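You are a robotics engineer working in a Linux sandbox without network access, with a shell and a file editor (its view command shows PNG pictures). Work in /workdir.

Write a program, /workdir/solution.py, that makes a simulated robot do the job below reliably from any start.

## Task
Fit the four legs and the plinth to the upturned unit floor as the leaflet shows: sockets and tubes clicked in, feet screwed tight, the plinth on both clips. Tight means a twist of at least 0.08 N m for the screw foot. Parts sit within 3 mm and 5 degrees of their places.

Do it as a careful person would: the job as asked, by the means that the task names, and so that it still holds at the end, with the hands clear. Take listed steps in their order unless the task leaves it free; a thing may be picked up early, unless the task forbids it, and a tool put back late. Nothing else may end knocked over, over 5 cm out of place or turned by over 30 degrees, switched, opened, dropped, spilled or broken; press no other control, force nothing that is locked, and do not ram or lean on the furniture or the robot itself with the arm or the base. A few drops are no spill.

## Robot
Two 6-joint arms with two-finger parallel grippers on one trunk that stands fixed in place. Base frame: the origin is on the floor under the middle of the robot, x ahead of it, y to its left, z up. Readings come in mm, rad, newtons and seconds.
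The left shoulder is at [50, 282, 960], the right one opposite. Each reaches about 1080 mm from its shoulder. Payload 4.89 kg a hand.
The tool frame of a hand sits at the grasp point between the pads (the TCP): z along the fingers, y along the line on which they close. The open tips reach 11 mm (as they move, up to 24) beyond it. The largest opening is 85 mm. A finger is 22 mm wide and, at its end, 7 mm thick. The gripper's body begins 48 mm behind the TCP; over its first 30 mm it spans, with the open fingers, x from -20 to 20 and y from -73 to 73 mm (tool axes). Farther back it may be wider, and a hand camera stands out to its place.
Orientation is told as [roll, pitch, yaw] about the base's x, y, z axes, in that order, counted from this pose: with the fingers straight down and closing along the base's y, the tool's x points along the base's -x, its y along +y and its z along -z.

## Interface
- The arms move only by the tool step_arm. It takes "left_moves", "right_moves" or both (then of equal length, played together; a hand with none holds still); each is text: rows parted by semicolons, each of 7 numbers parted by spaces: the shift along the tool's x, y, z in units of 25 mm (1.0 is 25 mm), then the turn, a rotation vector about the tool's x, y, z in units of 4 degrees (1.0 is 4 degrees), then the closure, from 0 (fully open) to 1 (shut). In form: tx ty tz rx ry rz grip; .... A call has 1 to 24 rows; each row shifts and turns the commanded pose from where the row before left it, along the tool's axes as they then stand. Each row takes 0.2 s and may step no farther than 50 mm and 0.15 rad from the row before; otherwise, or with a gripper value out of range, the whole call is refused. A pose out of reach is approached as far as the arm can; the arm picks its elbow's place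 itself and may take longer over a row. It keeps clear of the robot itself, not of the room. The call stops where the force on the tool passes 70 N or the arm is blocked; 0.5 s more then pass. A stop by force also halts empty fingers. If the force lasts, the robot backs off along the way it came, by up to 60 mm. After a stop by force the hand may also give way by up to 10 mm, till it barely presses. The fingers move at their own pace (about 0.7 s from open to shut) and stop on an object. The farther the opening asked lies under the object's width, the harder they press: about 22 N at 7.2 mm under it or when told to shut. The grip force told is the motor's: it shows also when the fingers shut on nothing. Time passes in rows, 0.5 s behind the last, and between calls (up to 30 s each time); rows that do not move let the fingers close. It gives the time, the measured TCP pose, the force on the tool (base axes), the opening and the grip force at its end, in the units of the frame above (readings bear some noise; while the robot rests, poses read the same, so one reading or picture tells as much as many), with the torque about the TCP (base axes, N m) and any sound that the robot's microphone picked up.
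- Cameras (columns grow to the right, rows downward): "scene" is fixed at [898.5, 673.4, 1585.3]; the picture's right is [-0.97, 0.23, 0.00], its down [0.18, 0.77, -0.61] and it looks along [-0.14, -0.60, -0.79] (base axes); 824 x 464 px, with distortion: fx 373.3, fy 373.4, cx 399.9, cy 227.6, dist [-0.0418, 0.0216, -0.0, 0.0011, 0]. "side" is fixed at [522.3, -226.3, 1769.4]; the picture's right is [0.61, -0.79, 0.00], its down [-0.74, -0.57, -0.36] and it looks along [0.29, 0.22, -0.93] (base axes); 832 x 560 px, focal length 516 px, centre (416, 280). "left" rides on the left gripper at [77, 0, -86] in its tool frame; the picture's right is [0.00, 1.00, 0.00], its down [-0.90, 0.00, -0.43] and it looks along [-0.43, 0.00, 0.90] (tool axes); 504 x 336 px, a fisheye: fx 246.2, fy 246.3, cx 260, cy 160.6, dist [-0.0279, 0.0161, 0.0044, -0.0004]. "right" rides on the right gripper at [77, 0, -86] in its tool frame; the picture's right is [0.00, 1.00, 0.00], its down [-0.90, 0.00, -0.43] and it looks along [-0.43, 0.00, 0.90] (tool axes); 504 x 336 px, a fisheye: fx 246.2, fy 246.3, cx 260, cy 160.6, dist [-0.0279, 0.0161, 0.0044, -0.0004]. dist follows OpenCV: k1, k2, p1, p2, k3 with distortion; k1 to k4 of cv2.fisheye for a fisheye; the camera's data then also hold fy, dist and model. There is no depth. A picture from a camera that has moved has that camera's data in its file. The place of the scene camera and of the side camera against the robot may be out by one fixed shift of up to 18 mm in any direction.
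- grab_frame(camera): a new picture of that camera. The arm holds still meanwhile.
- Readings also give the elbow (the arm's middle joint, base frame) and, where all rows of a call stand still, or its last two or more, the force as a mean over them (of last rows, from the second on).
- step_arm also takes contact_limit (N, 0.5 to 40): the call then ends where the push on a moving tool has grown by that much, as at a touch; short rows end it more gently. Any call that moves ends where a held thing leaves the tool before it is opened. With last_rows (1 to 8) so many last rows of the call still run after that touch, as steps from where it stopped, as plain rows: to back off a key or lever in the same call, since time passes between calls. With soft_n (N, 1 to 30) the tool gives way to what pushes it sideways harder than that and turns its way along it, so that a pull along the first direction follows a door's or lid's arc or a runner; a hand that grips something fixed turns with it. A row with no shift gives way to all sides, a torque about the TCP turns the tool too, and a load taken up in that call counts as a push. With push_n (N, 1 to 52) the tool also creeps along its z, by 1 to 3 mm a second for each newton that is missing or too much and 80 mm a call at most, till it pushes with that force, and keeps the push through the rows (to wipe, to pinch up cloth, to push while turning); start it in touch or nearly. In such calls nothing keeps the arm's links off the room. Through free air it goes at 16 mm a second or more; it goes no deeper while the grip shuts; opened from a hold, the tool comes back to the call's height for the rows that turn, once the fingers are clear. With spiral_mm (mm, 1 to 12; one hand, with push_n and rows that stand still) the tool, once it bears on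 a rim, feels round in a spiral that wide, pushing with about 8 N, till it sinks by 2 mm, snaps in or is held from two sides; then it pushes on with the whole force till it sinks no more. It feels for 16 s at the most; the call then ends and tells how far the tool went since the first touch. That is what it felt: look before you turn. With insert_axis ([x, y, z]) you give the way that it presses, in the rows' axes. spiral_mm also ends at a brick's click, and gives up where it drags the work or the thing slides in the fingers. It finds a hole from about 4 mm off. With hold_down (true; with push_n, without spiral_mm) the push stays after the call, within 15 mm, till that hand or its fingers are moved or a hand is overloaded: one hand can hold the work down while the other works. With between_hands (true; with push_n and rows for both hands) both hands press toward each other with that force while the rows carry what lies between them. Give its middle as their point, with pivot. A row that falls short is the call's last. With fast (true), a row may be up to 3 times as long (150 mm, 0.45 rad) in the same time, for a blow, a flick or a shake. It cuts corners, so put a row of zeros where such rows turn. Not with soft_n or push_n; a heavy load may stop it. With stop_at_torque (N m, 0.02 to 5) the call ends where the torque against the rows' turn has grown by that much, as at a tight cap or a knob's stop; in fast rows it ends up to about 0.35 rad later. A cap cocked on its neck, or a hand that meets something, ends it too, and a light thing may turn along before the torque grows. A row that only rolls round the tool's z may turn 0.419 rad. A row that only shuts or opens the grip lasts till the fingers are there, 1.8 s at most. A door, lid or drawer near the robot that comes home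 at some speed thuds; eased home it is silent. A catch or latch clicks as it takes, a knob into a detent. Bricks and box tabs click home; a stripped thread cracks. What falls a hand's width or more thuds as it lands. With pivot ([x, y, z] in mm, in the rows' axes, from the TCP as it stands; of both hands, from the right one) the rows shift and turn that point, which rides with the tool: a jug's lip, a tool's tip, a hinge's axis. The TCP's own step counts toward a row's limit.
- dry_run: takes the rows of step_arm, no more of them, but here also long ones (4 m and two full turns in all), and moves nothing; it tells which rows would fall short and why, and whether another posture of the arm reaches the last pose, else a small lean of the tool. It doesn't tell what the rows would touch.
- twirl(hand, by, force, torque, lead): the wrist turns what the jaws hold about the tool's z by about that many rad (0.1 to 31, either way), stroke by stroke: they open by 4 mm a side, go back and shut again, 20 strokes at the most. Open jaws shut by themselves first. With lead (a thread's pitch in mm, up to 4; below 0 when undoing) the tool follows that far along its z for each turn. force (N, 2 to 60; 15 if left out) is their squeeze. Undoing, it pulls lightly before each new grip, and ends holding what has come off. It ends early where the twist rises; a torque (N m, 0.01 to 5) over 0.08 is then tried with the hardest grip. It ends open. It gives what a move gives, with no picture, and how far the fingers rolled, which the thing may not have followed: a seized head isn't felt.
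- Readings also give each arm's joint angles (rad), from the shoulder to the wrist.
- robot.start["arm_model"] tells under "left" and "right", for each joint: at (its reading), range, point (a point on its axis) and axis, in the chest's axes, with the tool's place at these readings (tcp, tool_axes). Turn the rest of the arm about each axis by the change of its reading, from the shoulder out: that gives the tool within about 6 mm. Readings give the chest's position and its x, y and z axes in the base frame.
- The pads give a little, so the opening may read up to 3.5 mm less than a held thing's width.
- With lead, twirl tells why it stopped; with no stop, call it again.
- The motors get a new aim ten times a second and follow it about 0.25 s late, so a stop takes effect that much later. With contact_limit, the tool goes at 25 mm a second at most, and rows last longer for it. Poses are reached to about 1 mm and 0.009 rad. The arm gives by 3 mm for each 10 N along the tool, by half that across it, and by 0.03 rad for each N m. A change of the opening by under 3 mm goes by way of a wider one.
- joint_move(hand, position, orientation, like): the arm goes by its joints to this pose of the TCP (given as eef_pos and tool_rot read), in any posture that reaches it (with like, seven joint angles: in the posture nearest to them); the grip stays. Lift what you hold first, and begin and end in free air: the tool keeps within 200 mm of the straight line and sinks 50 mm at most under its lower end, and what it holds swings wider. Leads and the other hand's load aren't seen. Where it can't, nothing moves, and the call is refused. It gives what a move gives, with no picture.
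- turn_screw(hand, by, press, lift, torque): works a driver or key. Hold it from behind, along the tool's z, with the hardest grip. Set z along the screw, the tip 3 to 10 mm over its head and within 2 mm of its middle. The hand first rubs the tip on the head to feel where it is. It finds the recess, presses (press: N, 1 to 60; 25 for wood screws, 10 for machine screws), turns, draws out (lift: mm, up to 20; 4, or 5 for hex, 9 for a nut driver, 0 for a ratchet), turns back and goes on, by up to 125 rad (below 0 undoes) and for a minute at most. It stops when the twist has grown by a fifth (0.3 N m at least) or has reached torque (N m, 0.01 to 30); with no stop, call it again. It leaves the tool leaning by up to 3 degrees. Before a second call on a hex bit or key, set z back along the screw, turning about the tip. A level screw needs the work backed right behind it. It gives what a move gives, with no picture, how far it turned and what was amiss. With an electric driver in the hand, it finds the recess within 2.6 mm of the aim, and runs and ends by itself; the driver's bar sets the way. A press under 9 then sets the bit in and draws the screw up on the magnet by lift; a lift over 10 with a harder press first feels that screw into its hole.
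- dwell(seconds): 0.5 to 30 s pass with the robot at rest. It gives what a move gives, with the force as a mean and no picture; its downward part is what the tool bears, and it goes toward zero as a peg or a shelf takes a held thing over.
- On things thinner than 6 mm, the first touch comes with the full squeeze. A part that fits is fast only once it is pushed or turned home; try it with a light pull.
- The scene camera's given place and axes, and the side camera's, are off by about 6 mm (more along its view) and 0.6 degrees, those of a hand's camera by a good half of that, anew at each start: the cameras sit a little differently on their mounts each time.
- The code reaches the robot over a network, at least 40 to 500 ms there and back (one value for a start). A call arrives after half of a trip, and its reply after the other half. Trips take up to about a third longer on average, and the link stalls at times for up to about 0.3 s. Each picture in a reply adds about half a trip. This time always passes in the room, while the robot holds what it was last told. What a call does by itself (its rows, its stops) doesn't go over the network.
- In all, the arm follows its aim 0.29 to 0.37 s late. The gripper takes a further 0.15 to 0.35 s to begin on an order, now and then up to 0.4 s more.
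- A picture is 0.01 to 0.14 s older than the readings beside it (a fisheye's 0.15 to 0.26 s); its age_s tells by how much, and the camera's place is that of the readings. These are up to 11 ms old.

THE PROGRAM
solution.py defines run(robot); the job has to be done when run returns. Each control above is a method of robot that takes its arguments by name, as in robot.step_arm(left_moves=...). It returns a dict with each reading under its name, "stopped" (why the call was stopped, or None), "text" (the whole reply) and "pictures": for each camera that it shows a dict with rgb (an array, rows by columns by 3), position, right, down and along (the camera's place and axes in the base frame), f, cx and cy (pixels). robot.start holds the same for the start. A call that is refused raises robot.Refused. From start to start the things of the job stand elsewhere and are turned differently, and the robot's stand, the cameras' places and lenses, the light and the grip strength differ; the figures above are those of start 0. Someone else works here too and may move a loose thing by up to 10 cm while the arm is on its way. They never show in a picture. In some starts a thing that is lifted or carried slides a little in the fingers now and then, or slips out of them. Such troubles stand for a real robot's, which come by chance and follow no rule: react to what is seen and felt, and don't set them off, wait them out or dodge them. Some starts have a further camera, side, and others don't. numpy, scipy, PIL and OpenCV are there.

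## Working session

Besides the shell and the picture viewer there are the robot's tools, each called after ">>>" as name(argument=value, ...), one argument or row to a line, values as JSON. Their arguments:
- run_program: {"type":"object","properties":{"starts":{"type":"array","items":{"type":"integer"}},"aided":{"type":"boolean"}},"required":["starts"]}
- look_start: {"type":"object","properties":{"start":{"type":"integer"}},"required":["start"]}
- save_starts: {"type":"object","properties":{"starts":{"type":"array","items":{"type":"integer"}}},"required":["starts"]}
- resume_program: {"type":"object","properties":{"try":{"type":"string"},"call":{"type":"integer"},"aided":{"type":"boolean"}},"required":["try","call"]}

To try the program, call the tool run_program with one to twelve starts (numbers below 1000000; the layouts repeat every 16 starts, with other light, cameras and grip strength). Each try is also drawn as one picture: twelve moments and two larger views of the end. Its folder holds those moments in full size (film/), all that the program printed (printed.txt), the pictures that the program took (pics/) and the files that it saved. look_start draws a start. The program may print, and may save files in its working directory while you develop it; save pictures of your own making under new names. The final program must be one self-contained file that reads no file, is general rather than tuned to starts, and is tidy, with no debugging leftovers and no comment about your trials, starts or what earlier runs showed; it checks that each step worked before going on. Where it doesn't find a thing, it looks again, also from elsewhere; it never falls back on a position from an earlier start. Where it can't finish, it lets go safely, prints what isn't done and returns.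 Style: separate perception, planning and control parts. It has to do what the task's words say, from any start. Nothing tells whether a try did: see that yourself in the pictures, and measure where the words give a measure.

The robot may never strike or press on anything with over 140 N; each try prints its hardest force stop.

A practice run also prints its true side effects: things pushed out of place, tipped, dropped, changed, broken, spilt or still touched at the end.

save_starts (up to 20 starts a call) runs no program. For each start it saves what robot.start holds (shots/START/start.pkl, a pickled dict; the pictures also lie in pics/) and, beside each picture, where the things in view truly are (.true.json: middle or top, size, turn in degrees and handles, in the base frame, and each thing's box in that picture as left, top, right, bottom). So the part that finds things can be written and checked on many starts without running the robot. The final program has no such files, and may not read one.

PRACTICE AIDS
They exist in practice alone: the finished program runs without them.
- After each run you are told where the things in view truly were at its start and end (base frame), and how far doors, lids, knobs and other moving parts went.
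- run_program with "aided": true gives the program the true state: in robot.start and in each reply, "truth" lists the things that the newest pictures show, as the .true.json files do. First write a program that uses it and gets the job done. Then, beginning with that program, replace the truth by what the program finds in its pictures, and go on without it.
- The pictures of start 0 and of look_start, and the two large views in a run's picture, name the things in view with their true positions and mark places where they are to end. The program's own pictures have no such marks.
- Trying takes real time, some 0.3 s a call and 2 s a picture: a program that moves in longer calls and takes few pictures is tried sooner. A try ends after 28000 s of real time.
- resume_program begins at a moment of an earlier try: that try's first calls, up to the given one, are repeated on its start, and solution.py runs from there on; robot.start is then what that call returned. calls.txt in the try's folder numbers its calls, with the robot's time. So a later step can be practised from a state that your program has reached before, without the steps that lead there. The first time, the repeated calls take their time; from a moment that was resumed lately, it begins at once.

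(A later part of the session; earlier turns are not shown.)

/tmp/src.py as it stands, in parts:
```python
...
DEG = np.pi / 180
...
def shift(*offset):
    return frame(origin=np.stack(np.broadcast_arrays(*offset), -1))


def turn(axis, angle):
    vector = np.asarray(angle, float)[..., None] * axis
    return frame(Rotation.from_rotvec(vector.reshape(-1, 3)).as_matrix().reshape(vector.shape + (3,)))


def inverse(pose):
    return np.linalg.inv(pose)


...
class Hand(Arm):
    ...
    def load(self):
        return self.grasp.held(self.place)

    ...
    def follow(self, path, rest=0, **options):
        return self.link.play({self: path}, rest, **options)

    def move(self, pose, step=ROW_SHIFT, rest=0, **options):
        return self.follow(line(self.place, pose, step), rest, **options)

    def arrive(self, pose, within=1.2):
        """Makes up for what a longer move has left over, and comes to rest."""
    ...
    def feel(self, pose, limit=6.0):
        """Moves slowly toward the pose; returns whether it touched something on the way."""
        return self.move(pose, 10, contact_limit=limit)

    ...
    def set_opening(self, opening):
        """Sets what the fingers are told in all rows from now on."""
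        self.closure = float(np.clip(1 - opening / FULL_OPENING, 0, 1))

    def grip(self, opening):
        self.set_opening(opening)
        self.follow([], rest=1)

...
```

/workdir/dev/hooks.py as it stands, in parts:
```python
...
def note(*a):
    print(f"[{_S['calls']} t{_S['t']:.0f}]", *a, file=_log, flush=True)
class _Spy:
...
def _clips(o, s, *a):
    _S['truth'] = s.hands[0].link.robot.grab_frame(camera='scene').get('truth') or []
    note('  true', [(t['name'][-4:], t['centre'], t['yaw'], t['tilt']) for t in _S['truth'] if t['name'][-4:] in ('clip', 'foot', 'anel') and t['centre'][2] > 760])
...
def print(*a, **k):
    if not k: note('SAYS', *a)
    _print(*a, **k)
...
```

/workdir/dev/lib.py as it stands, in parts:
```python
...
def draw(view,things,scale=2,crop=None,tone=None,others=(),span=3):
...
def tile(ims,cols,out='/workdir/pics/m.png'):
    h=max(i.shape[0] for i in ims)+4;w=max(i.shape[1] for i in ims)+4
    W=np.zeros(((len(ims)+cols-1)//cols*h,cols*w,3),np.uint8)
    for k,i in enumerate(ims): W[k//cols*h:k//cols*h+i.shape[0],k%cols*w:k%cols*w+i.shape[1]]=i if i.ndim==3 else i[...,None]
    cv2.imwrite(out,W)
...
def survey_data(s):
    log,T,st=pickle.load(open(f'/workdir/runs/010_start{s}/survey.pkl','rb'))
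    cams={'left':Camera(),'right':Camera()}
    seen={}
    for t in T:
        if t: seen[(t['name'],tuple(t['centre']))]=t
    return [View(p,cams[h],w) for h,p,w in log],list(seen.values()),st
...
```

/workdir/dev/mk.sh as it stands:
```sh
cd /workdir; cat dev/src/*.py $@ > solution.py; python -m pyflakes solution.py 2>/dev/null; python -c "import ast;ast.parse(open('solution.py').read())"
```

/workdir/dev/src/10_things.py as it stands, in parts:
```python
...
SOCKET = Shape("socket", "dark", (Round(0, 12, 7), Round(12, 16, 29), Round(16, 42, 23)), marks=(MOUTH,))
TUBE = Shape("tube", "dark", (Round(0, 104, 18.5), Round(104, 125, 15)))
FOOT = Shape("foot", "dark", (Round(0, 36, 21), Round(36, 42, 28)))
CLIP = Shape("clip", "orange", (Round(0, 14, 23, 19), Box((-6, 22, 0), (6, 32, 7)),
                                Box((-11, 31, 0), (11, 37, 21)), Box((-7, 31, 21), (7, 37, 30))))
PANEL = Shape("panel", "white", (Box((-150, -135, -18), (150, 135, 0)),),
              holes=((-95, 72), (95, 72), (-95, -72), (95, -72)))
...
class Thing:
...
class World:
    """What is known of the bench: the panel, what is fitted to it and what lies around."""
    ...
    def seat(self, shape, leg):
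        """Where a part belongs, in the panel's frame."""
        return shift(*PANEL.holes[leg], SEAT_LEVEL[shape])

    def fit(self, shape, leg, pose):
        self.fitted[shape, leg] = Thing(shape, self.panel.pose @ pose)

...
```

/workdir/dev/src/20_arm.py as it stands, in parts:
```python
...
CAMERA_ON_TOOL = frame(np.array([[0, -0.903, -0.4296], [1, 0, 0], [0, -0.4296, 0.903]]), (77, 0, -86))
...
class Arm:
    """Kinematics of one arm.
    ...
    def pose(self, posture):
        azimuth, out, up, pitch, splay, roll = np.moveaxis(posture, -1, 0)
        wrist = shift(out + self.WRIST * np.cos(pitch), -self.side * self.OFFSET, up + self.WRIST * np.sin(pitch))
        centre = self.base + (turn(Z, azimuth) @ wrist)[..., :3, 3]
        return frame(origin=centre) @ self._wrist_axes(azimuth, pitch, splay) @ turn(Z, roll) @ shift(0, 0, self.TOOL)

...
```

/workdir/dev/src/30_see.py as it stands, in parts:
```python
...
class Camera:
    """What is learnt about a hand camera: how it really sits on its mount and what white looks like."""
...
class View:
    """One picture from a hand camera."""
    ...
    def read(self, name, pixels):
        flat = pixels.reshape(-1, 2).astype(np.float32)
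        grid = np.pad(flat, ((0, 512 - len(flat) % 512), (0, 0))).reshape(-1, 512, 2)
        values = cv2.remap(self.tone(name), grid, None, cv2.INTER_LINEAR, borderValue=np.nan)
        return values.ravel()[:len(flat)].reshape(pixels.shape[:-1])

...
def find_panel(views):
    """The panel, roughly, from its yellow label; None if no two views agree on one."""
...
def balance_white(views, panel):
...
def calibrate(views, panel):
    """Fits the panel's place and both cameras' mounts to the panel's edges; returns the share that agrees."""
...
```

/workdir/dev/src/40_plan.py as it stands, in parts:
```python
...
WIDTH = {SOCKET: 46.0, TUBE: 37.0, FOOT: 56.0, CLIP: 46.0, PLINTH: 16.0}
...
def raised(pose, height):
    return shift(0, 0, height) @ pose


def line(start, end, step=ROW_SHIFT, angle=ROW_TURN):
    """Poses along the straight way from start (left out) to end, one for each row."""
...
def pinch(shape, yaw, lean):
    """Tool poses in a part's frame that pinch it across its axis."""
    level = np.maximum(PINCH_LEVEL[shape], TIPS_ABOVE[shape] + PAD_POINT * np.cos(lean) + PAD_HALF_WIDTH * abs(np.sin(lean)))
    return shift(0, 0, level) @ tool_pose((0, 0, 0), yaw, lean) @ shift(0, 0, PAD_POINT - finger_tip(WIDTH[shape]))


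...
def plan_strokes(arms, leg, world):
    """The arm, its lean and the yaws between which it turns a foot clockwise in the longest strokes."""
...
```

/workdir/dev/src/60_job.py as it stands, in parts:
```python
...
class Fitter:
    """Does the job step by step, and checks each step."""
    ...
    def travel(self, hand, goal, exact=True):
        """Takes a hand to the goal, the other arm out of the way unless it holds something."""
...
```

>>> run_program(
  starts=[1,3,7],
  aided=true,
)

```text
start 1: the program ran to its end; ended at 408 s after 198 calls; force stops 1, the hardest at 76 N; side effects: none; picture: runs/011_start1/film.png
truly, at the start (base frame, mm): unit floor panel middle [710.0, 0.0, 731.0], turned -90.0 degrees; plinth clip middle [787.0, -220.0, 735.0], turned 97.0 degrees; plinth clip middle [824.0, -318.0, 735.0], turned -77.0 degrees; sage plinth middle [710.0, -401.0, 796.0], turned -180.0 degrees; leg socket middle [575.0, 467.0, 741.0], turned 62.0 degrees; leg socket middle [588.0, 191.0, 742.0], turned -80.0 degrees; leg socket middle [685.0, 345.0, 747.0], turned -90.0 degrees; leg socket middle [595.0, 345.0, 747.0], turned 103.0 degrees; leg tube middle [910.0, 163.0, 782.0], turned 146.0 degrees; leg tube middle [883.0, 286.0, 782.0], turned -169.0 degrees; leg tube middle [797.0, 406.0, 782.0], turned -43.0 degrees; leg tube middle [947.0, 350.0, 782.0], turned 115.0 degrees; screw foot middle [572.0, -221.0, 741.0], turned 37.0 degrees; screw foot middle [584.0, -316.0, 741.0], turned -138.0 degrees; screw foot middle [701.0, -217.0, 741.0], turned -114.0 degrees; screw foot middle [673.0, -311.0, 741.0], turned -104.0 degrees
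truly, at the end (base frame, mm): unit floor panel middle [734.0, -42.0, 731.0], turned -95.0 degrees; plinth clip middle [787.0, -221.0, 735.0], turned 96.0 degrees; plinth clip middle [824.0, -318.0, 735.0], turned -77.0 degrees; sage plinth middle [710.0, -401.0, 796.0], turned -180.0 degrees; leg socket middle [814.0, 46.0, 749.0], turned 26.0 degrees; leg socket middle [782.0, -94.0, 761.0], turned -81.0 degrees; leg socket middle [803.0, -151.0, 780.0], turned -144.0 degrees; leg socket middle [798.0, -143.0, 750.0], turned 66.0 degrees; leg tube middle [910.0, 163.0, 782.0], turned 146.0 degrees; leg tube middle [883.0, 286.0, 782.0], turned -169.0 degrees; leg tube middle [797.0, 406.0, 782.0], turned -43.0 degrees; leg tube middle [947.0, 350.0, 782.0], turned 115.0 degrees; screw foot middle [572.0, -221.0, 741.0], turned 37.0 degrees; screw foot middle [584.0, -316.0, 741.0], turned -138.0 degrees; screw foot middle [701.0, -217.0, 741.0], turned -114.0 degrees; screw foot middle [673.0, -311.0, 741.0], turned -104.0 degrees
the socket did not go down to its place; looking again
a move was stopped: stopped in row 3 (left hand): the force on the tool passed its limit at 76 N (the readings are from after the stop); the commanded pose is now the measured one; looking again
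the panel is not where it was; looking again
things round the socket are no longer as they were; looking again
Not done: a socket could not be fitted

start 3: the program ran to its end; ended at 656 s after 336 calls; force stops 0; side effects: ul foot1 is still touched; picture: runs/011_start3/film.png
truly, at the start (base frame, mm): unit floor panel middle [714.0, -29.0, 731.0], turned -88.0 degrees; plinth clip middle [822.0, -276.0, 735.0], turned 68.0 degrees; plinth clip middle [780.0, -387.0, 735.0], turned -106.0 degrees; sage plinth middle [710.0, -451.0, 796.0], turned -180.0 degrees; leg socket middle [593.0, 367.0, 741.0], turned -108.0 degrees; leg socket middle [595.0, 205.0, 747.0], turned -90.0 degrees; leg socket middle [689.0, 374.0, 741.0], turned -154.0 degrees; leg socket middle [739.0, 252.0, 741.0], turned -98.0 degrees; leg tube middle [945.0, 113.0, 782.0], turned -155.0 degrees; leg tube middle [767.0, 322.0, 782.0], turned 5.0 degrees; leg tube middle [821.0, 195.0, 782.0], turned -46.0 degrees; leg tube middle [931.0, 355.0, 782.0], turned -171.0 degrees; screw foot middle [681.0, -290.0, 741.0], turned -114.0 degrees; screw foot middle [575.0, -293.0, 741.0], turned -13.0 degrees; screw foot middle [527.0, -212.0, 741.0], turned -83.0 degrees; screw foot middle [691.0, -382.0, 741.0], turned -74.0 degrees
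truly, at the end (base frame, mm): unit floor panel middle [714.0, -29.0, 731.0], turned -88.0 degrees; plinth clip middle [789.0, 71.0, 786.0], turned -75.0 degrees; plinth clip middle [796.0, -123.0, 785.0], turned -97.0 degrees; sage plinth middle [710.0, -451.0, 796.0], turned -180.0 degrees; leg socket middle [789.0, -122.0, 749.0], turned 178.0 degrees; leg socket middle [782.0, 68.0, 750.0], turned -96.0 degrees; leg socket middle [645.0, -127.0, 749.0], turned 165.0 degrees; leg socket middle [639.0, 63.0, 749.0], turned -86.0 degrees; leg tube middle [639.0, 63.0, 808.0], turned -160.0 degrees; leg tube middle [789.0, -122.0, 808.0], turned -50.0 degrees; leg tube middle [782.0, 69.0, 808.0], turned -52.0 degrees; leg tube middle [646.0, -127.0, 808.0], turned 152.0 degrees; screw foot middle [681.0, -290.0, 741.0], turned -114.0 degrees; screw foot middle [781.0, 69.0, 874.0], turned 71.0 degrees; screw foot middle [789.0, -122.0, 870.0], turned -73.0 degrees; screw foot middle [691.0, -382.0, 741.0], turned -74.0 degrees
Not done: a move was refused: row 1 steps farther than a row can; nothing moved

start 7: the program ran to its end; ended at 1058 s after 475 calls; force stops 0; side effects: none; picture: runs/011_start7/film.png
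truly, at the start (base frame, mm): unit floor panel middle [760.0, 0.0, 731.0], turned -90.0 degrees; plinth clip middle [877.0, -236.0, 735.0], turned 179.0 degrees; plinth clip middle [851.0, -323.0, 735.0], turned -88.0 degrees; sage plinth middle [760.0, -401.0, 796.0], turned -180.0 degrees; leg socket middle [573.0, 406.0, 741.0], turned 154.0 degrees; leg socket middle [588.0, 206.0, 742.0], turned 37.0 degrees; leg socket middle [754.0, 405.0, 741.0], turned 0.0 degrees; leg socket middle [794.0, 283.0, 741.0], turned -61.0 degrees; leg tube middle [910.0, 196.0, 782.0], turned 79.0 degrees; leg tube middle [844.0, 424.0, 782.0], turned -97.0 degrees; leg tube middle [870.0, 333.0, 782.0], turned 88.0 degrees; leg tube middle [954.0, 344.0, 782.0], turned -175.0 degrees; screw foot middle [626.0, -196.0, 741.0], turned -103.0 degrees; screw foot middle [664.0, -285.0, 741.0], turned -3.0 degrees; screw foot middle [793.0, -213.0, 741.0], turned -136.0 degrees; screw foot middle [765.0, -318.0, 741.0], turned -97.0 degrees
truly, at the end (base frame, mm): unit floor panel middle [759.0, 1.0, 731.0], turned -90.0 degrees; plinth clip middle [839.0, -93.0, 786.0], turned -79.0 degrees; plinth clip middle [838.0, 94.0, 785.0], turned -104.0 degrees; sage plinth middle [760.0, -401.0, 796.0], turned -180.0 degrees; leg socket middle [831.0, 96.0, 749.0], turned 118.0 degrees; leg socket middle [832.0, -95.0, 750.0], turned 20.0 degrees; leg socket middle [687.0, 95.0, 750.0], turned -28.0 degrees; leg socket middle [688.0, -95.0, 749.0], turned -100.0 degrees; leg tube middle [832.0, -96.0, 808.0], turned 67.0 degrees; leg tube middle [831.0, 96.0, 808.0], turned -134.0 degrees; leg tube middle [687.0, -95.0, 808.0], turned -118.0 degrees; leg tube middle [686.0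, 94.0, 808.0], turned 171.0 degrees; screw foot middle [833.0, -97.0, 870.0], turned -85.0 degrees; screw foot middle [831.0, 96.0, 869.0], turned 27.0 degrees; screw foot middle [685.0, 92.0, 870.0], turned -98.0 degrees; screw foot middle [687.0, -96.0, 870.0], turned -65.0 degrees
the part slipped out of the fingers; looking again
```

```bash
cd /workdir; ls runs/011_start7 | head; cut -c1-230 runs/011_start7/log.txt | grep -v "  see True" | head -120
```

```text
calls.txt
film
film.png
log.txt
pics
printed.txt
solution.py
[38 t75] survey panel [759.   0. 730.] err[-0.8  0.4 -0.6] T0/0 dyaw-0.1 14 []
[38 t75] PICK socket [572. 406. 741.] T1 left lean 0 cost 0.6 open 62.0
[54 t118]   panel True panel [759.   1. 730.] err[-0.8  1.  -0.6] T0/0 dyaw-0.1
[54 t118]   held socket [830.  95. 783.] err[ 0.1  0.5 -0.3] T0/0 moved [ 0.2  1.1 -0.7] [-0.1 -0.4 -0. ]
[57 t126]   ! stopped in row 2 (left hand): it sank and bears again, or is held from two sides; the comm | snap 
[57 t126]   press [832.7  94.8 766.6] [-1.5  0.   0.7] 46.8 t: 126.2
[59 t130] PICK socket [587. 207. 742.] T12 right lean 0 cost 0.7 open 62.0
[78 t168]   panel True panel [760.   1. 730.] err[-0.3  1.4 -0.6] T0/0 dyaw-0.0
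[78 t168]   held socket [830. -94. 783.] err[-0.8  1.   0.8] T1/2 moved [-0.1  1.1 -0.5] [ 1.7 -0.4 -0. ]
[80 t174]   ! stopped in row 2 (right hand): it sank and bears again, or is held from two sides; the com | snap 
[80 t174]   press [833.2 -94.6 768.2] [-1.5 -1.8  0.8] 45.8 t: 174.2
[82 t178] PICK socket [754. 406. 740.] T27 left lean 16 cost 1.0 open 62.0
[100 t211]   panel True panel [760.   1. 730.] err[-0.3  1.  -0.6] T0/0 dyaw-0.0
[100 t211]   held socket [687.  98. 782.] err[ 0.1  1.2 -0.7] T0/1 moved [0.8 1.1 0.1] [ 0.1 -0.  -0. ]
[102 t217]   ! stopped in row 2 (left hand): it sank and bears again, or is held from two sides; the comm | snap 
[102 t217]   press [686.5  94.9 769.4] [-0.4  0.9  1.8] 45.1 t: 217.3
[104 t221] PICK socket [793. 284. 740.] T29 left lean 16 cost 1.2 open 62.0
[119 t245]   panel True panel [760.   1. 730.] err[ 0.2  0.7 -0.6] T0/0 dyaw-0.0
[119 t245]   held socket [689. -93. 783.] err[0.2 0.6 1.1] T3/2 moved [-2.7  0.7 -0.4] [ 2.8 -0.   0. ]
[122 t253]   ! stopped in row 2 (left hand): it sank and bears again, or is held from two sides; the comm | snap 
[122 t253]   press [684.9 -94.7 769.2] [-0.3  0.6  2.1] 46.1 t: 252.8
[124 t257] PICK tube [843. 425. 782.] T0 left lean 0 cost 0.7 open 53.0
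[139 t283]   panel True panel [760.   1. 730.] err[ 0.1  0.9 -0.6] T0/0 dyaw-0.0
[139 t283]   held tube [834.  94. 854.] err[ 2.1 -1.6 -1.6] T1/1 moved [-0.6  0.4 -0. ] [0.4 1.  0. ]
[142 t291]   ! stopped in row 2 (left hand): it sank and bears again, or is held from two sides; the comm | snap 
[142 t291]   press [831.2  96.4 841.7] [ 1.7 -1.3  2.3] 36.4 t: 291.0
[144 t296] PICK tube [870. 333. 781.] T0 left lean 16 cost 0.9 open 53.0
[157 t319]   ! stopped in row 13 (left hand): the held thing left the tool; the commanded pose is now the | thud 
[157 t319] SAYS the part slipped out of the fingers; looking again
[172 t361]   again ['foot [ 663. -284.  740.] err[-0.8  0.8 -1.3] T0/0', 'foot [ 792. -213.  740.] err[-1.3  0.5 -1.5] T0/0', 'foot [ 626. -195.  740.] err[-0.3  0.7 -0.9] T0/0', 'foot [ 764. -317.  740.] err[-1.2  0.6 -1.4] T0/0'
[172 t361] PICK tube [910. 197. 782.] T1 left lean 16 cost 0.9 open 53.0
[189 t395]   panel True panel [760.   1. 730.] err[-0.1  0.8 -0.6] T0/0 dyaw0.0
[189 t395]   held tube [836. -96. 855.] err[ 2.5 -1.1  1.4] T2/1 moved [-2.5 -0.4 -1.1] [ 0.1  1.3 -0. ]
[192 t403]   ! stopped in row 2 (left hand): it sank and bears again, or is held from two sides; the comm | snap 
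[192 t403]   press [827.1 -91.7 842. ] [1.6 0.3 2.6] 37.1 t: 402.6
[194 t407] PICK tube [954. 345. 781.] T0 left lean 8 cost 0.7 open 53.0
[211 t435]   panel True panel [759.   1. 730.] err[-0.8  0.9 -0.6] T0/0 dyaw0.1
[211 t435]   held tube [690.  96. 854.] err[ 1.6  0.1 -2.1] T0/0 moved [-1.5  0.1  0.3] [-0.   0.1  0. ]
[214 t444]   ! stopped in row 2 (left hand): it sank and bears again, or is held from two sides; the comm | snap 
[214 t444]   press [685.7  96.  840.6] [-0.4 -0.4  1.1] 36.7 t: 444.0
[216 t448] PICK tube [826. 212. 739.] T89 right lean 40 cost 3.9 open 53.0
[234 t488]   panel True panel [758.   1. 730.] err[-1.5  1.1 -0.6] T0/0 dyaw-0.0
[234 t488]   held tube [686. -94. 853.] err[-1.9 -0.4  0.6] T3/1 moved [-0.5  0.7  2.1] [ 0.2 -2.9  0. ]
[238 t499]   ! stopped in row 2 (right hand): it sank and bears again, or is held from two sides; the com | snap 
[238 t499]   press [682.6 -96.  842.3] [-0.7 -0.9  1.2] 36.5 t: 498.9
[240 t503] PICK clip [ 843. -323.  736.] T3 right lean 24 cost 3.4 open 62.0
[256 t530]   panel True panel [759.   2. 730.] err[-0.9  1.6 -0.6] T0/0 dyaw0.0
[256 t530]   held clip [840.  96. 905.] err[ 1.8 -0.7 -1.9] T2/2 dyaw-0.1 moved [-1.8  0.9  2.4] [ 2.1 -1.1  0. ]
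[261 t541] PICK clip [ 876. -228.  736.] T3 right lean 8 cost 3.1 open 62.0
[277 t567]   panel True panel [758.   1. 730.] err[-1.6  1.4 -0.6] T0/0 dyaw0.1
[277 t567]   held clip [838. -93. 906.] err[-1.2  0.4  0.2] T2/3 dyaw-1.8 moved [-0.9  0.6  0.4] [1.7 0.9 0.1]
[283 t580] PICK foot [ 626. -195.  740.] T0 right lean 0 cost 0.8 open 72.0
[299 t606]   panel True panel [759.   1. 730.] err[-1.   1.1 -0.6] T0/0 dyaw0.1
[299 t606]   held foot [831. -94. 911.] err[ 0.5  0.2 -1.5] T1/1 moved [-1.   0.4  1.3] [0.6 0.6 0. ]
[301 t627]   press [835.2 -94.4 905.6] [-0.7  0.4  5.8] 54.9 t: 627.1
[304 t632]   true [('clip', [840.0, -93.0, 786.0], -82.0, 1), ('clip', [838.0, 95.0, 786.0], -94.0, 1), ('foot', [836.0, -95.0, 882.0], -94.0, 1)]
[311 t651] stroke 1 0.92 False [ 0.19 -0.08  0.  ] [0.6 1.9 2.9]
[316 t664] stroke 1 1.83 False [-0.05 -0.03  0.03] [-2.1 -1.   3.1]
[321 t677] stroke 1 2.75 False [-0.2  -0.08  0.  ] [ 1.2 -1.7 -0.7]
[326 t688]   ! stopped in row 6 (right hand): the torque grew by the amount asked; the commanded pose is  | None 
[326 t688] stroke 1 2.98 True [-0.02 -0.05 -0.06] [0.6 0.  1.5]
[329 t692]   true [('clip', [839.0, -94.0, 786.0], -79.0, 1), ('clip', [838.0, 95.0, 786.0], -94.0, 1), ('foot', [833.0, -98.0, 870.0], -85.0, 1)]
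[329 t692] PICK foot [ 663. -284.  740.] T0 left lean 16 cost 1.1 open 72.0
[346 t730]   panel True panel [759.   1. 730.] err[-1.1  1.3 -0.6] T0/0 dyaw-0.0
[346 t730]   held foot [834.  95. 911.] err[ 1.6  0.1 -2. ] T2/0 moved [-2.7  0.3  2.1] [-1.2 -1.3  0. ]
[349 t752]   press [829.8 101.7 905.2] [-2.1 -4.7  6.9] 55.2 t: 752.2
[352 t757]   true [('clip', [839.0, -94.0, 786.0], -79.0, 1), ('clip', [839.0, 97.0, 786.0], -93.0, 2), ('foot', [833.0, -97.0, 870.0], -85.0, 1), ('foot', [832.0, 100.0, 882.0], 23.0, 2)]
[358 t774] stroke 0 0.91 False [ 0.09  0.02 -0.02] [0.7 0.1 1.9]
[363 t788] stroke 0 1.83 False [0.   0.   0.04] [ 0.2 -1.   1.7]
[368 t801] stroke 0 2.75 False [-0.03 -0.06 -0.01] [ 0.4 -1.   0.4]
[373 t812]   ! stopped in row 6 (left hand): the torque grew by the amount asked; the commanded pose is n | None 
[373 t812] stroke 0 2.99 True [ 0.   -0.02 -0.07] [ 0.1 -0.6 -0.9]
[376 t815]   true [('clip', [839.0, -94.0, 786.0], -79.0, 1), ('clip', [838.0, 94.0, 785.0], -104.0, 0), ('foot', [833.0, -97.0, 870.0], -85.0, 1), ('foot', [831.0, 96.0, 869.0], 27.0, 0)]
[376 t815] PICK foot [ 764. -317.  740.] T0 right lean 0 cost 0.8 open 72.0
[393 t847]   panel True panel [758.   1. 730.] err[-0.6  1.3 -0.6] T0/0 dyaw-0.0
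[393 t847]   held foot [687. -93. 913.] err[-1.3  0.4 -0.7] T1/1 moved [ 1.7  0.3 -1.3] [ 0.8  0.7 -0. ]
[397 t871]   press [689.5 -90.3 903.9] [-3.2 -4.5  5. ] 54.8 t: 871.1
[400 t876]   true [('clip', [839.0, -94.0, 786.0], -79.0, 1), ('clip', [838.0, 94.0, 785.0], -104.0, 0), ('foot', [833.0, -97.0, 870.0], -85.0, 1), ('foot', [831.0, 96.0, 869.0], 27.0, 0), ('foot', [689.0, -91.0, 882.0], -76.0, 1)
[407 t895] stroke 3 0.92 False [-0.16 -0.19  0.05] [ 1.  -0.9  0.7]
[412 t908] stroke 3 1.83 False [ 0.01 -0.06  0.01] [-0.3  0.9  2.2]
[417 t921] stroke 3 2.75 False [0.19 0.13 0.02] [-1.   1.9  1.8]
[422 t932]   ! stopped in row 6 (right hand): the torque grew by the amount asked; the commanded pose is  | None 
[422 t932] stroke 3 2.97 True [ 0.01 -0.12 -0.02] [-0.1  0.   0. ]
[425 t935]   true [('clip', [839.0, -94.0, 786.0], -79.0, 1), ('clip', [838.0, 94.0, 785.0], -104.0, 0), ('foot', [833.0, -97.0, 870.0], -85.0, 1), ('foot', [831.0, 96.0, 869.0], 27.0, 0), ('foot', [687.0, -97.0, 870.0], -65.0, 1)
[425 t935] PICK foot [ 792. -213.  740.] T0 right lean 0 cost 0.9 open 72.0
[441 t962]   panel True panel [758.   2. 730.] err[-0.7  0.5 -0.6] T0/0 dyaw0.1
[441 t962]   held foot [685.  97. 912.] err[-1.   0.6 -0.5] T2/1 moved [ 0.9  0.6 -0.2] [-0.5  2.1 -0. ]
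[444 t984]   press [690.3  93.2 905.4] [-2.6  3.7  5.3] 54.9 t: 984.2
[447 t989]   true [('clip', [839.0, -94.0, 786.0], -79.0, 1), ('clip', [838.0, 94.0, 785.0], -104.0, 0), ('foot', [833.0, -97.0, 870.0], -85.0, 1), ('foot', [831.0, 96.0, 869.0], 27.0, 0), ('foot', [690.0, 94.0, 882.0], -110.0, 1)
[457 t1016] stroke 2 0.92 False [-0.28 -0.17  0.03] [ 1.3 -0.8  1.8]
[462 t1030] stroke 2 1.83 False [-0.29 -0.12  0.  ] [ 0.3 -1.5  1.1]
[467 t1043] stroke 2 2.75 False [0.06 0.01 0.01] [-1.1  0.6  5. ]
[472 t1054]   ! stopped in row 6 (left hand): the torque grew by the amount asked; the commanded pose is n | None 
[472 t1054] stroke 2 2.97 True [-0.04 -0.06 -0.06] [-0.1  0.7  0.6]
[475 t1058]   true [('clip', [839.0, -93.0, 786.0], -79.0, 1), ('clip', [838.0, 94.0, 785.0], -104.0, 0), ('foot', [833.0, -97.0, 870.0], -85.0, 1), ('foot', [831.0, 96.0, 869.0], 27.0, 0), ('foot', [685.0, 92.0, 870.0], -98.0, 1)
[475 t1058] END
```

```bash
cd /workdir; cut -c1-230 runs/011_start1/log.txt | head -50
```

```text
[38 t63] survey panel [710.  -0. 730.] err[-0.5 -0.1 -1.1] T0/0 dyaw-0.0 14 []
[38 t63] PICK socket [575. 467. 740.] T0 left lean 0 cost 0.6 open 62.0
[42 t84]   see True socket [575. 466. 740.] err[-0.1 -0.5 -0.7] T0/0
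[45 t87]   see True socket [575. 467. 741.] err[ 0.2 -0.5 -0.2] T0/0
[49 t92]   see True socket [575. 467. 741.] err[ 0.2 -0.5  0.4] T0/0
[54 t100]   panel True panel [710.  -0. 730.] err[-0.4 -0.3 -1.1] T0/0 dyaw0.1
[54 t100]   held socket [782.  95. 782.] err[ 0.2 -0.6 -0.4] T1/1 moved [-0.9 -0.2  0.7] [ 0.  -1.1 -0. ]
[57 t106]   ! stopped in row 2 (left hand): it sank and bears again, or is held from two sides; the comm | snap 
[57 t106]   press [782.   94.8 766.9] [0.  0.  1.6] 46.6 t: 106.2
[59 t110] PICK socket [594. 345. 746.] T1 left lean 8 cost 0.6 open 62.0
[62 t116]   see True socket [594. 345. 746.] err[-0.6 -0.5 -0.6] T1/0
[65 t119]   see True socket [594. 345. 747.] err[-0.5 -0.3 -0. ] T1/0
[69 t123]   see True socket [594. 345. 748.] err[-0.8 -0.3  1.2] T1/0
[75 t132]   panel True panel [710.  -1. 730.] err[ 0.3 -0.7 -1.1] T0/0 dyaw0.0
[75 t132]   held socket [782. -95. 785.] err[-0.2 -0.4  3. ] T6/1 moved [ 1.1 -0.3 -3.5] [-5.2  2.9  0. ]
[78 t140]   ! stopped in row 2 (left hand): it sank and bears again, or is held from two sides; the comm | snap 
[78 t140]   press [778.9 -92.1 768.5] [ 1.8 -0.4  0.8] 46.6 t: 140.5
[78 t140] SAYS the socket did not go down to its place; looking again
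[96 t183]   again ['foot [ 572. -221.  740.] err[-0.  -0.3 -1.3] T0/0', 'foot [ 673. -311.  739.] err[-0.5 -0.  -2.1] T0/0', 'foot [ 700. -217.  739.] err[-0.7  0.1 -1.6] T0/0', 'tube [946. 350. 781.] err[-0.9  0.4 -0.7] T0/0', 't
[96 t183] PICK socket [684. 345. 746.] T2 left lean 8 cost 3.0 open 62.0
[100 t199]   see True socket [684. 345. 746.] err[-0.6 -0.2 -0.8] T2/0
[103 t202]   see True socket [684. 345. 747.] err[-0.6 -0.2 -0.3] T2/0
[108 t207]   see True socket [684. 345. 747.] err[-0.6 -0.2  0.2] T2/0
[113 t215]   panel True panel [710.  -0. 730.] err[-0.1 -0.3 -1.1] T0/0 dyaw-0.1
[113 t215]   held socket [783. -96. 786.] err[-0.1 -0.   3.6] T12/1 moved [ 3.7 -0.2 -5. ] [-8.8  8.6  0. ]
[116 t219]   ! stopped in row 3 (left hand): the force on the tool passed its limit at 76 N (the readings | None 
[116 t219] SAYS a move was stopped: stopped in row 3 (left hand): the force on the tool passed its limit at 76 N (the readings are from after the stop); the commanded pose is now the measured one; looking again
[135 t264]   again ['foot [ 572. -221.  740.] err[-0.  -0.3 -1.3] T0/0', 'foot [ 673. -311.  739.] err[-0.5 -0.  -2.1] T0/0', 'foot [ 700. -217.  739.] err[-0.7  0.1 -1.6] T0/0', 'tube [946. 350. 781.] err[-0.9  0.4 -0.7] T0/0', '
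[135 t264] PICK socket [587. 191. 741.] T22 left lean 8 cost 0.8 open 62.0
[139 t280]   see True socket [587. 191. 741.] err[-0.8 -0.3 -0.6] T21/23
[142 t283]   see True socket [587. 190. 742.] err[-0.7 -0.5  0. ] T21/23
[146 t287]   see True socket [588. 191. 742.] err[-0.5 -0.2  0.2] T21/23
[153 t296]   panel False panel [710.  -0. 730.] err[-24.1  41.7  -1.1] T0/0 dyaw4.9
[153 t296] SAYS the panel is not where it was; looking again
[172 t340]   again ['foot [ 572. -221.  740.] err[-0.  -0.3 -1.3] T0/0', 'foot [ 673. -311.  739.] err[-0.5 -0.  -2.1] T0/0', 'foot [ 700. -217.  739.] err[-0.7  0.1 -1.6] T0/0', 'tube [946. 350. 781.] err[-0.9  0.4 -0.7] T0/0', '
[172 t340] PICK socket [782. -94. 760.] T0 right lean 0 cost 3.1 open 62.0
[175 t356]   see True socket [781. -94. 761.] err[-0.5  0.2 -0.5] T0/0
[178 t360]   see False socket [781. -94. 761.] err[-0.5  0.2 -0.5] T0/0
[178 t360] SAYS things round the socket are no longer as they were; looking again
[198 t408]   again ['foot [ 572. -221.  740.] err[-0.  -0.3 -1.3] T0/0', 'foot [ 673. -311.  739.] err[-0.5 -0.  -2.1] T0/0', 'foot [ 700. -217.  739.] err[-0.7  0.1 -1.6] T0/0', 'tube [946. 350. 781.] err[-0.9  0.4 -0.7] T0/0', '
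[198 t408] SAYS Not done: a socket could not be fitted
[198 t408] END
```

```bash
cd /workdir; ls runs/011_start1/pics | sed -n '1,6p;60,70p'; ls runs/011_start1/pics | wc -l; sed -n '70,78p' runs/011_start1/calls.txt | cut -c1-200; f=$(ls runs/011_start1/pics/*.json | sed -n 30p); cat $f | cut -c1-700; echo; tail -3 runs/011_start7/calls.txt | cut -c1-200; python - <<'E'
exec(open('/workdir/dev/lib.py').read())
v,T,st=survey_data(7); print([Arm(n,st).base for n in ('left','right')], st['arm_model']['left']['point'][0])
E
cat > dev/x1.py <<'E'

import os
def run(robot):
    r=_Spy(robot); note(list(robot.start.keys()), os.getcwd(), os.path.exists('/workdir/dev/lib.py'))
    if 'arm_model' not in r.start: r.start=dict(r.start,arm_model={'left':{'point':[[60,420,0]]},'right':{'point':[[60,-420,0]]}})
    f=Fitter(r)
    f.world=w=World(Thing(PANEL,shift(759,1,740)@turn(Z,-90*DEG)))
    for leg in range(4):
        for s in (SOCKET,TUBE,FOOT): w.fit(s,leg,w.seat(s,leg))
    for leg in (1,0):
        hand,lean,first,last=plan_strokes(f.hands,leg,w)
        at=lambda yaw,level: raised(w.panel.pose@w.seat(FOOT,leg),level)@pinch(FOOT,yaw,lean)
        hand.set_opening(72); f.travel(hand,at(first,32)); hand.feel(at(first,0)); _clips(0,f)
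        for y in (first-np.pi/2,first):
            hand.follow(line(hand.place,at(y,0))); hand.arrive(at(y,0)); hand.grip(44); hand.grip(72); _clips(0,f)
        hand.grip(44); y=first
        for d in (10,20,30,60,90):
            hand.follow([at(a,0) for a in np.linspace(y,y-d*DEG,d//6+2)]); y-=d*DEG
            note(d,hand.read('moment')); _clips(0,f)
        hand.grip(72); _clips(0,f); hand.move(raised(hand.place,50))
E
bash dev/mk.sh dev/hooks.py dev/x1.py
```

```text
000_left.json
000_left.png
000_right.json
000_right.png
000_scene.json
000_scene.png
081_left.png
086_left.json
086_left.png
093_left.json
093_left.png
102_left.json
102_left.png
104_left.json
104_left.png
107_left.json
107_left.png
132
70 124.8 s step_arm
71 126.4 s step_arm
72 130.1 s step_arm
73 131.4 s step_arm
74 132.5 s step_arm
75 132.6 s grab_frame
76 133.9 s step_arm
77 135.2 s step_arm
78 140.5 s step_arm
{"position": [508.6, 363.0, 877.9], "right": [0.2165, 0.9763, 0.0016], "down": [0.8229, -0.1833, 0.5378], "along": [0.5254, -0.1151, -0.843], "f": 246.2, "cx": 260.0, "cy": 160.6, "fy": 246.3, "dist": [-0.0279, 0.0161, 0.0044, -0.0004], "model": "fisheye", "age_s": 0.198}

473 1056.0 s step_arm
474 1057.8 s step_arm
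475 1058.1 s grab_frame
[array([ 59.9, 419.9, 960.1]), array([  59.9, -420.1,  960.1])] [60.0, 420.0, 0.0]
```

```bash
cd /workdir; cat >> dev/lib.py <<'E'
import json,os,re
def run_views(d,openings={}):
    """call number -> View, cameras calibrated from the run's survey"""
    cams={'left':Camera(),'right':Camera()}; V={}
    for f in sorted(glob.glob(f'/workdir/runs/{d}/pics/*.png')):
        n,h=os.path.basename(f)[:-4].split('_')
        if h in cams and int(n)>0:
            p=json.load(open(f[:-4]+'.json')); p['rgb']=cv2.imread(f)[...,::-1].copy(); V[int(n)]=(p,h)
    first=[View(p,cams[h],85) for p,h in [V[k] for k in sorted(V)[:20]]]
    p=find_panel(first[:14]); balance_white(first,p); calibrate(first,p)
    def get(n,opening=85):
        v=View(V[n][0],cams[V[n][1]],opening); v.tool=v.nominal@inverse(CAMERA_ON_TOOL); return v
    return get,first,p
E
cat > /tmp/a.py <<'E'
exec(open('/workdir/dev/lib.py').read())
ims=[]
for d,calls in (('011_start1',[(54,SOCKET,0),(75,SOCKET,8)]),('011_start7',[(119,SOCKET,16),(189,TUBE,16),(256,CLIP,24),(346,FOOT,16)])):
    get,first,p=run_views(d)
    for n,sh,lean in calls:
        v=get(n,WIDTH[sh]); part=Thing(sh,v.tool@inverse(pinch(sh,-np.pi/2,lean*DEG)))
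        ims.append(draw(v,[part,p],1))
tile(ims,3)
E
python /tmp/a.py
```

```text
Traceback (most recent call last):
  File "/tmp/a.py", line 6, in <module>
    v=get(n,WIDTH[sh]); part=Thing(sh,v.tool@inverse(pinch(sh,-np.pi/2,lean*DEG)))
  File "<string>", line 57, in get
KeyError: 54
```

View /workdir/pics/m.png

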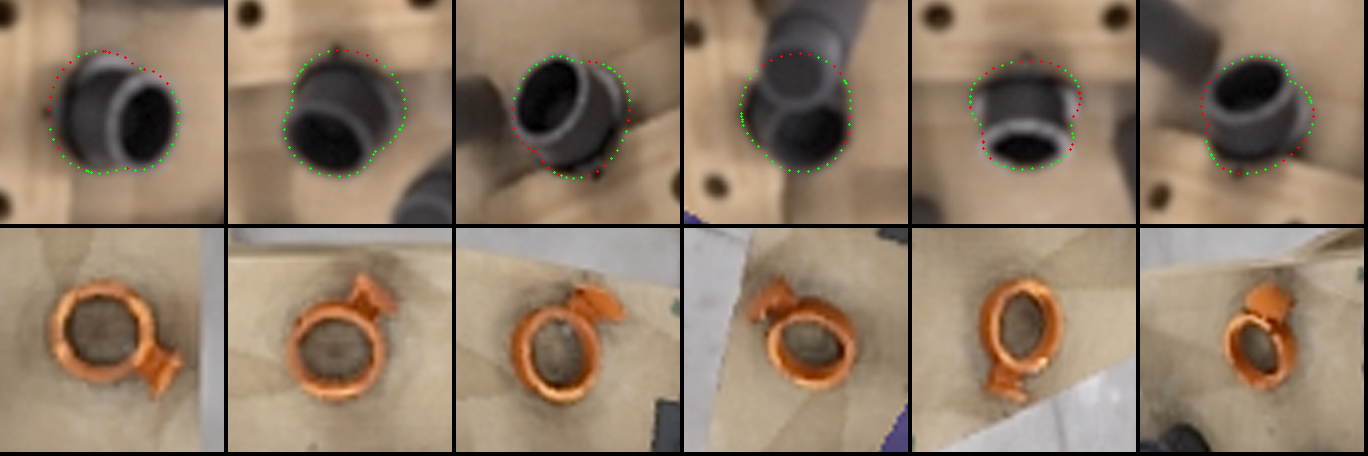

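>>> resume_program(
  try="011_start7",
  call=475,
  aided=true,
)

```text
start 7: the program ran to its end; ended at 1171 s after 60 calls; force stops 0; side effects: none; picture: runs/012_start7/film.png
truly, at the start (base frame, mm): unit floor panel middle [760.0, 0.0, 731.0], turned -90.0 degrees; plinth clip middle [877.0, -236.0, 735.0], turned 179.0 degrees; plinth clip middle [851.0, -323.0, 735.0], turned -88.0 degrees; sage plinth middle [760.0, -401.0, 796.0], turned -180.0 degrees; leg socket middle [573.0, 406.0, 741.0], turned 154.0 degrees; leg socket middle [588.0, 206.0, 742.0], turned 37.0 degrees; leg socket middle [754.0, 405.0, 741.0], turned 0.0 degrees; leg socket middle [794.0, 283.0, 741.0], turned -61.0 degrees; leg tube middle [910.0, 196.0, 782.0], turned 79.0 degrees; leg tube middle [844.0, 424.0, 782.0], turned -97.0 degrees; leg tube middle [870.0, 333.0, 782.0], turned 88.0 degrees; leg tube middle [954.0, 344.0, 782.0], turned -175.0 degrees; screw foot middle [626.0, -196.0, 741.0], turned -103.0 degrees; screw foot middle [664.0, -285.0, 741.0], turned -3.0 degrees; screw foot middle [793.0, -213.0, 741.0], turned -136.0 degrees; screw foot middle [765.0, -318.0, 741.0], turned -97.0 degrees
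truly, at the end (base frame, mm): unit floor panel middle [759.0, 1.0, 731.0], turned -90.0 degrees; plinth clip middle [824.0, -92.0, 785.0], turned 71.0 degrees; plinth clip middle [825.0, 100.0, 785.0], turned 59.0 degrees; sage plinth middle [760.0, -401.0, 796.0], turned -180.0 degrees; leg socket middle [831.0, 96.0, 749.0], turned -79.0 degrees; leg socket middle [832.0, -94.0, 749.0], turned 170.0 degrees; leg socket middle [687.0, 95.0, 750.0], turned -28.0 degrees; leg socket middle [688.0, -95.0, 749.0], turned -100.0 degrees; leg tube middle [831.0, -94.0, 808.0], turned -143.0 degrees; leg tube middle [831.0, 96.0, 808.0], turned 29.0 degrees; leg tube middle [687.0, -95.0, 808.0], turned -118.0 degrees; leg tube middle [686.0, 94.0, 808.0], turned 171.0 degrees; screw foot middle [831.0, -94.0, 869.0], turned 65.0 degrees; screw foot middle [831.0, 96.0, 869.0], turned 177.0 degrees; screw foot middle [686.0, 93.0, 870.0], turned -98.0 degrees; screw foot middle [687.0, -96.0, 870.0], turned -65.0 degrees
```

```bash
cd /workdir; cut -c1-260 runs/012_start7/log.txt | sed "s/\.0//g; s/, /,/g; s/'//g; s/(foot,\[68[^)]*)//g"; ls runs/011_start1/pics | grep png | tr '\n' ' ' | cut -c1-700; grep grab_frame runs/011_start1/calls.txt | awk '{printf $1" "}' | cut -c1-300
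```

```text
[0 t0] [stopped,text,t,left_eef_pos,left_tool_rot,left_wrist_force,left_moment,left_width,left_grip_force,left_joint angles,left_elbow,right_eef_pos,right_tool_rot,right_wrist_force,right_moment,right_width,righ
[6 t1075]   true [(clip,[839,-93,786],-79,1),(clip,[838,94,785],-104,0),(foot,[833,-97,870],-85,1),(foot,[831,96,869],27,0),,(foot,[687,-96,870]
[11 t1083]   true [(clip,[839,-93,786],-79,1),(clip,[838,94,785],-104,0),(foot,[832,-97,870],-85,1),(foot,[831,96,869],27,0),,(foot,[687,-96,870
[16 t1092]   true [(clip,[839,-93,786],-79,0),(clip,[838,94,785],-104,0),(foot,[831,-94,870],-85,0),(foot,[831,96,869],27,0),,(foot,[687,-96,870
[18 t1096] 10 [-0.13 -09  08]
[19 t1096]   true [(clip,[839,-94,786],-89,0),(clip,[838,94,785],-104,0),(foot,[831,-94,870],-95,0),(foot,[831,96,869],27,0),,(foot,[687,-96,870
[20 t1098] 20 [-0.11 -07  0.13]
[21 t1098]   true [(clip,[838,-96,785],-110,0),(clip,[838,94,785],-104,0),(foot,[831,-94,870],-116,0),(foot,[831,96,869],27,0),,(foot,[687,-96,870
[22 t1102] 30 [-01  0.    08]
[23 t1102]   true [(clip,[837,-100,785],-139,0),(clip,[838,94,785],-104,0),(foot,[831,-95,869],-145,0),(foot,[831,96,869],27,0),,(foot,[687,-96,87
[24 t1105] 60 [ 0.1  -0.12  08]
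[25 t1105]   true [(clip,[829,-101,785],161,0),(clip,[838,94,785],-104,0),(foot,[831,-94,869],155,0),(foot,[831,96,869],27,0),,(foot,[687,-96,870.
[26 t1110] 90 [ 03 -03  0.14]
[27 t1110]   true [(clip,[824,-92,785],71,0),(clip,[838,94,785],-104,0),(foot,[831,-94,869],65,0),(foot,[831,96,869],27,0),,(foot,[687,-96,870],
[29 t1112]   true [(clip,[824,-92,785],71,0),(clip,[838,94,785],-104,0),(foot,[831,-94,869],65,0),(foot,[831,96,869],27,0),,(foot,[687,-96,870],
[36 t1130]   true [(clip,[824,-92,785],71,0),(clip,[838,94,785],-104,0),(foot,[831,-94,869],65,0),(foot,[831,96,869],27,0),,(foot,[687,-96,870],
[41 t1139]   true [(clip,[824,-92,785],71,0),(clip,[838,94,785],-104,0),(foot,[831,-94,869],65,0),(foot,[831,96,869],27,0),,(foot,[687,-96,870],
[46 t1148]   true [(clip,[824,-92,785],71,0),(clip,[838,94,785],-104,0),(foot,[831,-94,869],65,0),(foot,[831,96,869],27,0),,(foot,[687,-96,870],
[48 t1152] 10 [0.   05 0.13]
[49 t1152]   true [(clip,[824,-92,785],71,0),(clip,[838,93,785],-109,0),(foot,[831,-94,869],65,0),(foot,[831,96,869],17,0),,(foot,[687,-96,870],
[50 t1155] 20 [-02  0.11  0.11]
[51 t1155]   true [(clip,[824,-92,785],71,0),(clip,[837,92,785],-121,0),(foot,[831,-94,869],65,0),(foot,[831,97,869],-3,0),,(foot,[687,-96,870],
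[52 t1158] 30 [-04  06  0.18]
[53 t1158]   true [(clip,[824,-92,785],71,0),(clip,[834,90,785],-151,0),(foot,[831,-94,869],65,0),(foot,[831,96,869],-33,0),,(foot,[687,-96,870]
[54 t1161] 60 [-0.13 -06  0.15]
[55 t1161]   true [(clip,[824,-92,785],71,0),(clip,[827,90,785],149,0),(foot,[831,-94,869],65,0),(foot,[832,96,869],-93,0),,(foot,[687,-96,870],
[56 t1166] 90 [-0.19 -06  0.14]
[57 t1166]   true [(clip,[824,-92,785],71,0),(clip,[825,100,785],59,0),(foot,[831,-94,869],65,0),(foot,[831,96,869],177,0),,(foot,[687,-96,870],
[59 t1169]   true [(clip,[824,-92,785],71,0),(clip,[825,100,785],59,0),(foot,[831,-94,869],65,0),(foot,[831,96,869],177,0),,(foot,[687,-96,870],
000_left.png 000_right.png 000_scene.png 000_side.png 003_left.png 004_right.png 007_left.png 008_right.png 010_left.png 011_right.png 014_left.png 015_right.png 017_left.png 018_right.png 021_left.png 022_right.png 024_left.png 025_right.png 031_left.png 034_left.png 037_left.png 043_right.png 045_right.png 048_right.png 053_left.png 057_left.png 062_left.png 068_left.png 078_left.png 081_left.png 086_left.png 093_left.png 102_left.png 104_left.png 107_left.png 113_right.png 116_right.png 119_right.png 124_left.png 127_left.png 133_left.png 138_left.png 148_left.png 150_left.png 152_left.png 158_right.png 160_right.png 164_right.png 169_left.png 172_left.png 176_left.png 184_left.png 189_le
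3 4 6 7 9 10 12 13 15 16 18 19 21 22 26 28 30 34 36 38 42 45 49 54 62 65 69 75 82 84 86 91 94 96 100 103 108 113 121 123 125 130 132 135 139 142 146 153 158 160 162 167 169 172 175 178 184 186 188 193 195 198 
```

```bash
cd /workdir; head -1 runs/012_start7/log.txt | rev | cut -c1-150 | rev; python - <<'E'
s=open('/workdir/dev/lib.py').read()
s=s.replace('''    for f in sorted(glob.glob(f'/workdir/runs/{d}/pics/*.png')):
        n,h=os.path.basename(f)[:-4].split('_')
        if h in cams and int(n)>0:''','''    calls=[int(l.split()[0]) for l in open(f'/workdir/runs/{d}/calls.txt') if 'grab_frame' in l]
    files=sorted([f for f in glob.glob(f'/workdir/runs/{d}/pics/*.png') if int(os.path.basename(f).split('_')[0])>0],key=lambda f:int(os.path.basename(f).split('_')[0]))
    for n,f in zip(calls[len(calls)-len(files):],files):
        h=os.path.basename(f)[:-4].split('_')[1]
        if h in cams:''')
open('/workdir/dev/lib.py','w').write(s)
E
python /tmp/a.py
```

```text
bash: rev: command not found
bash: rev: command not found
```

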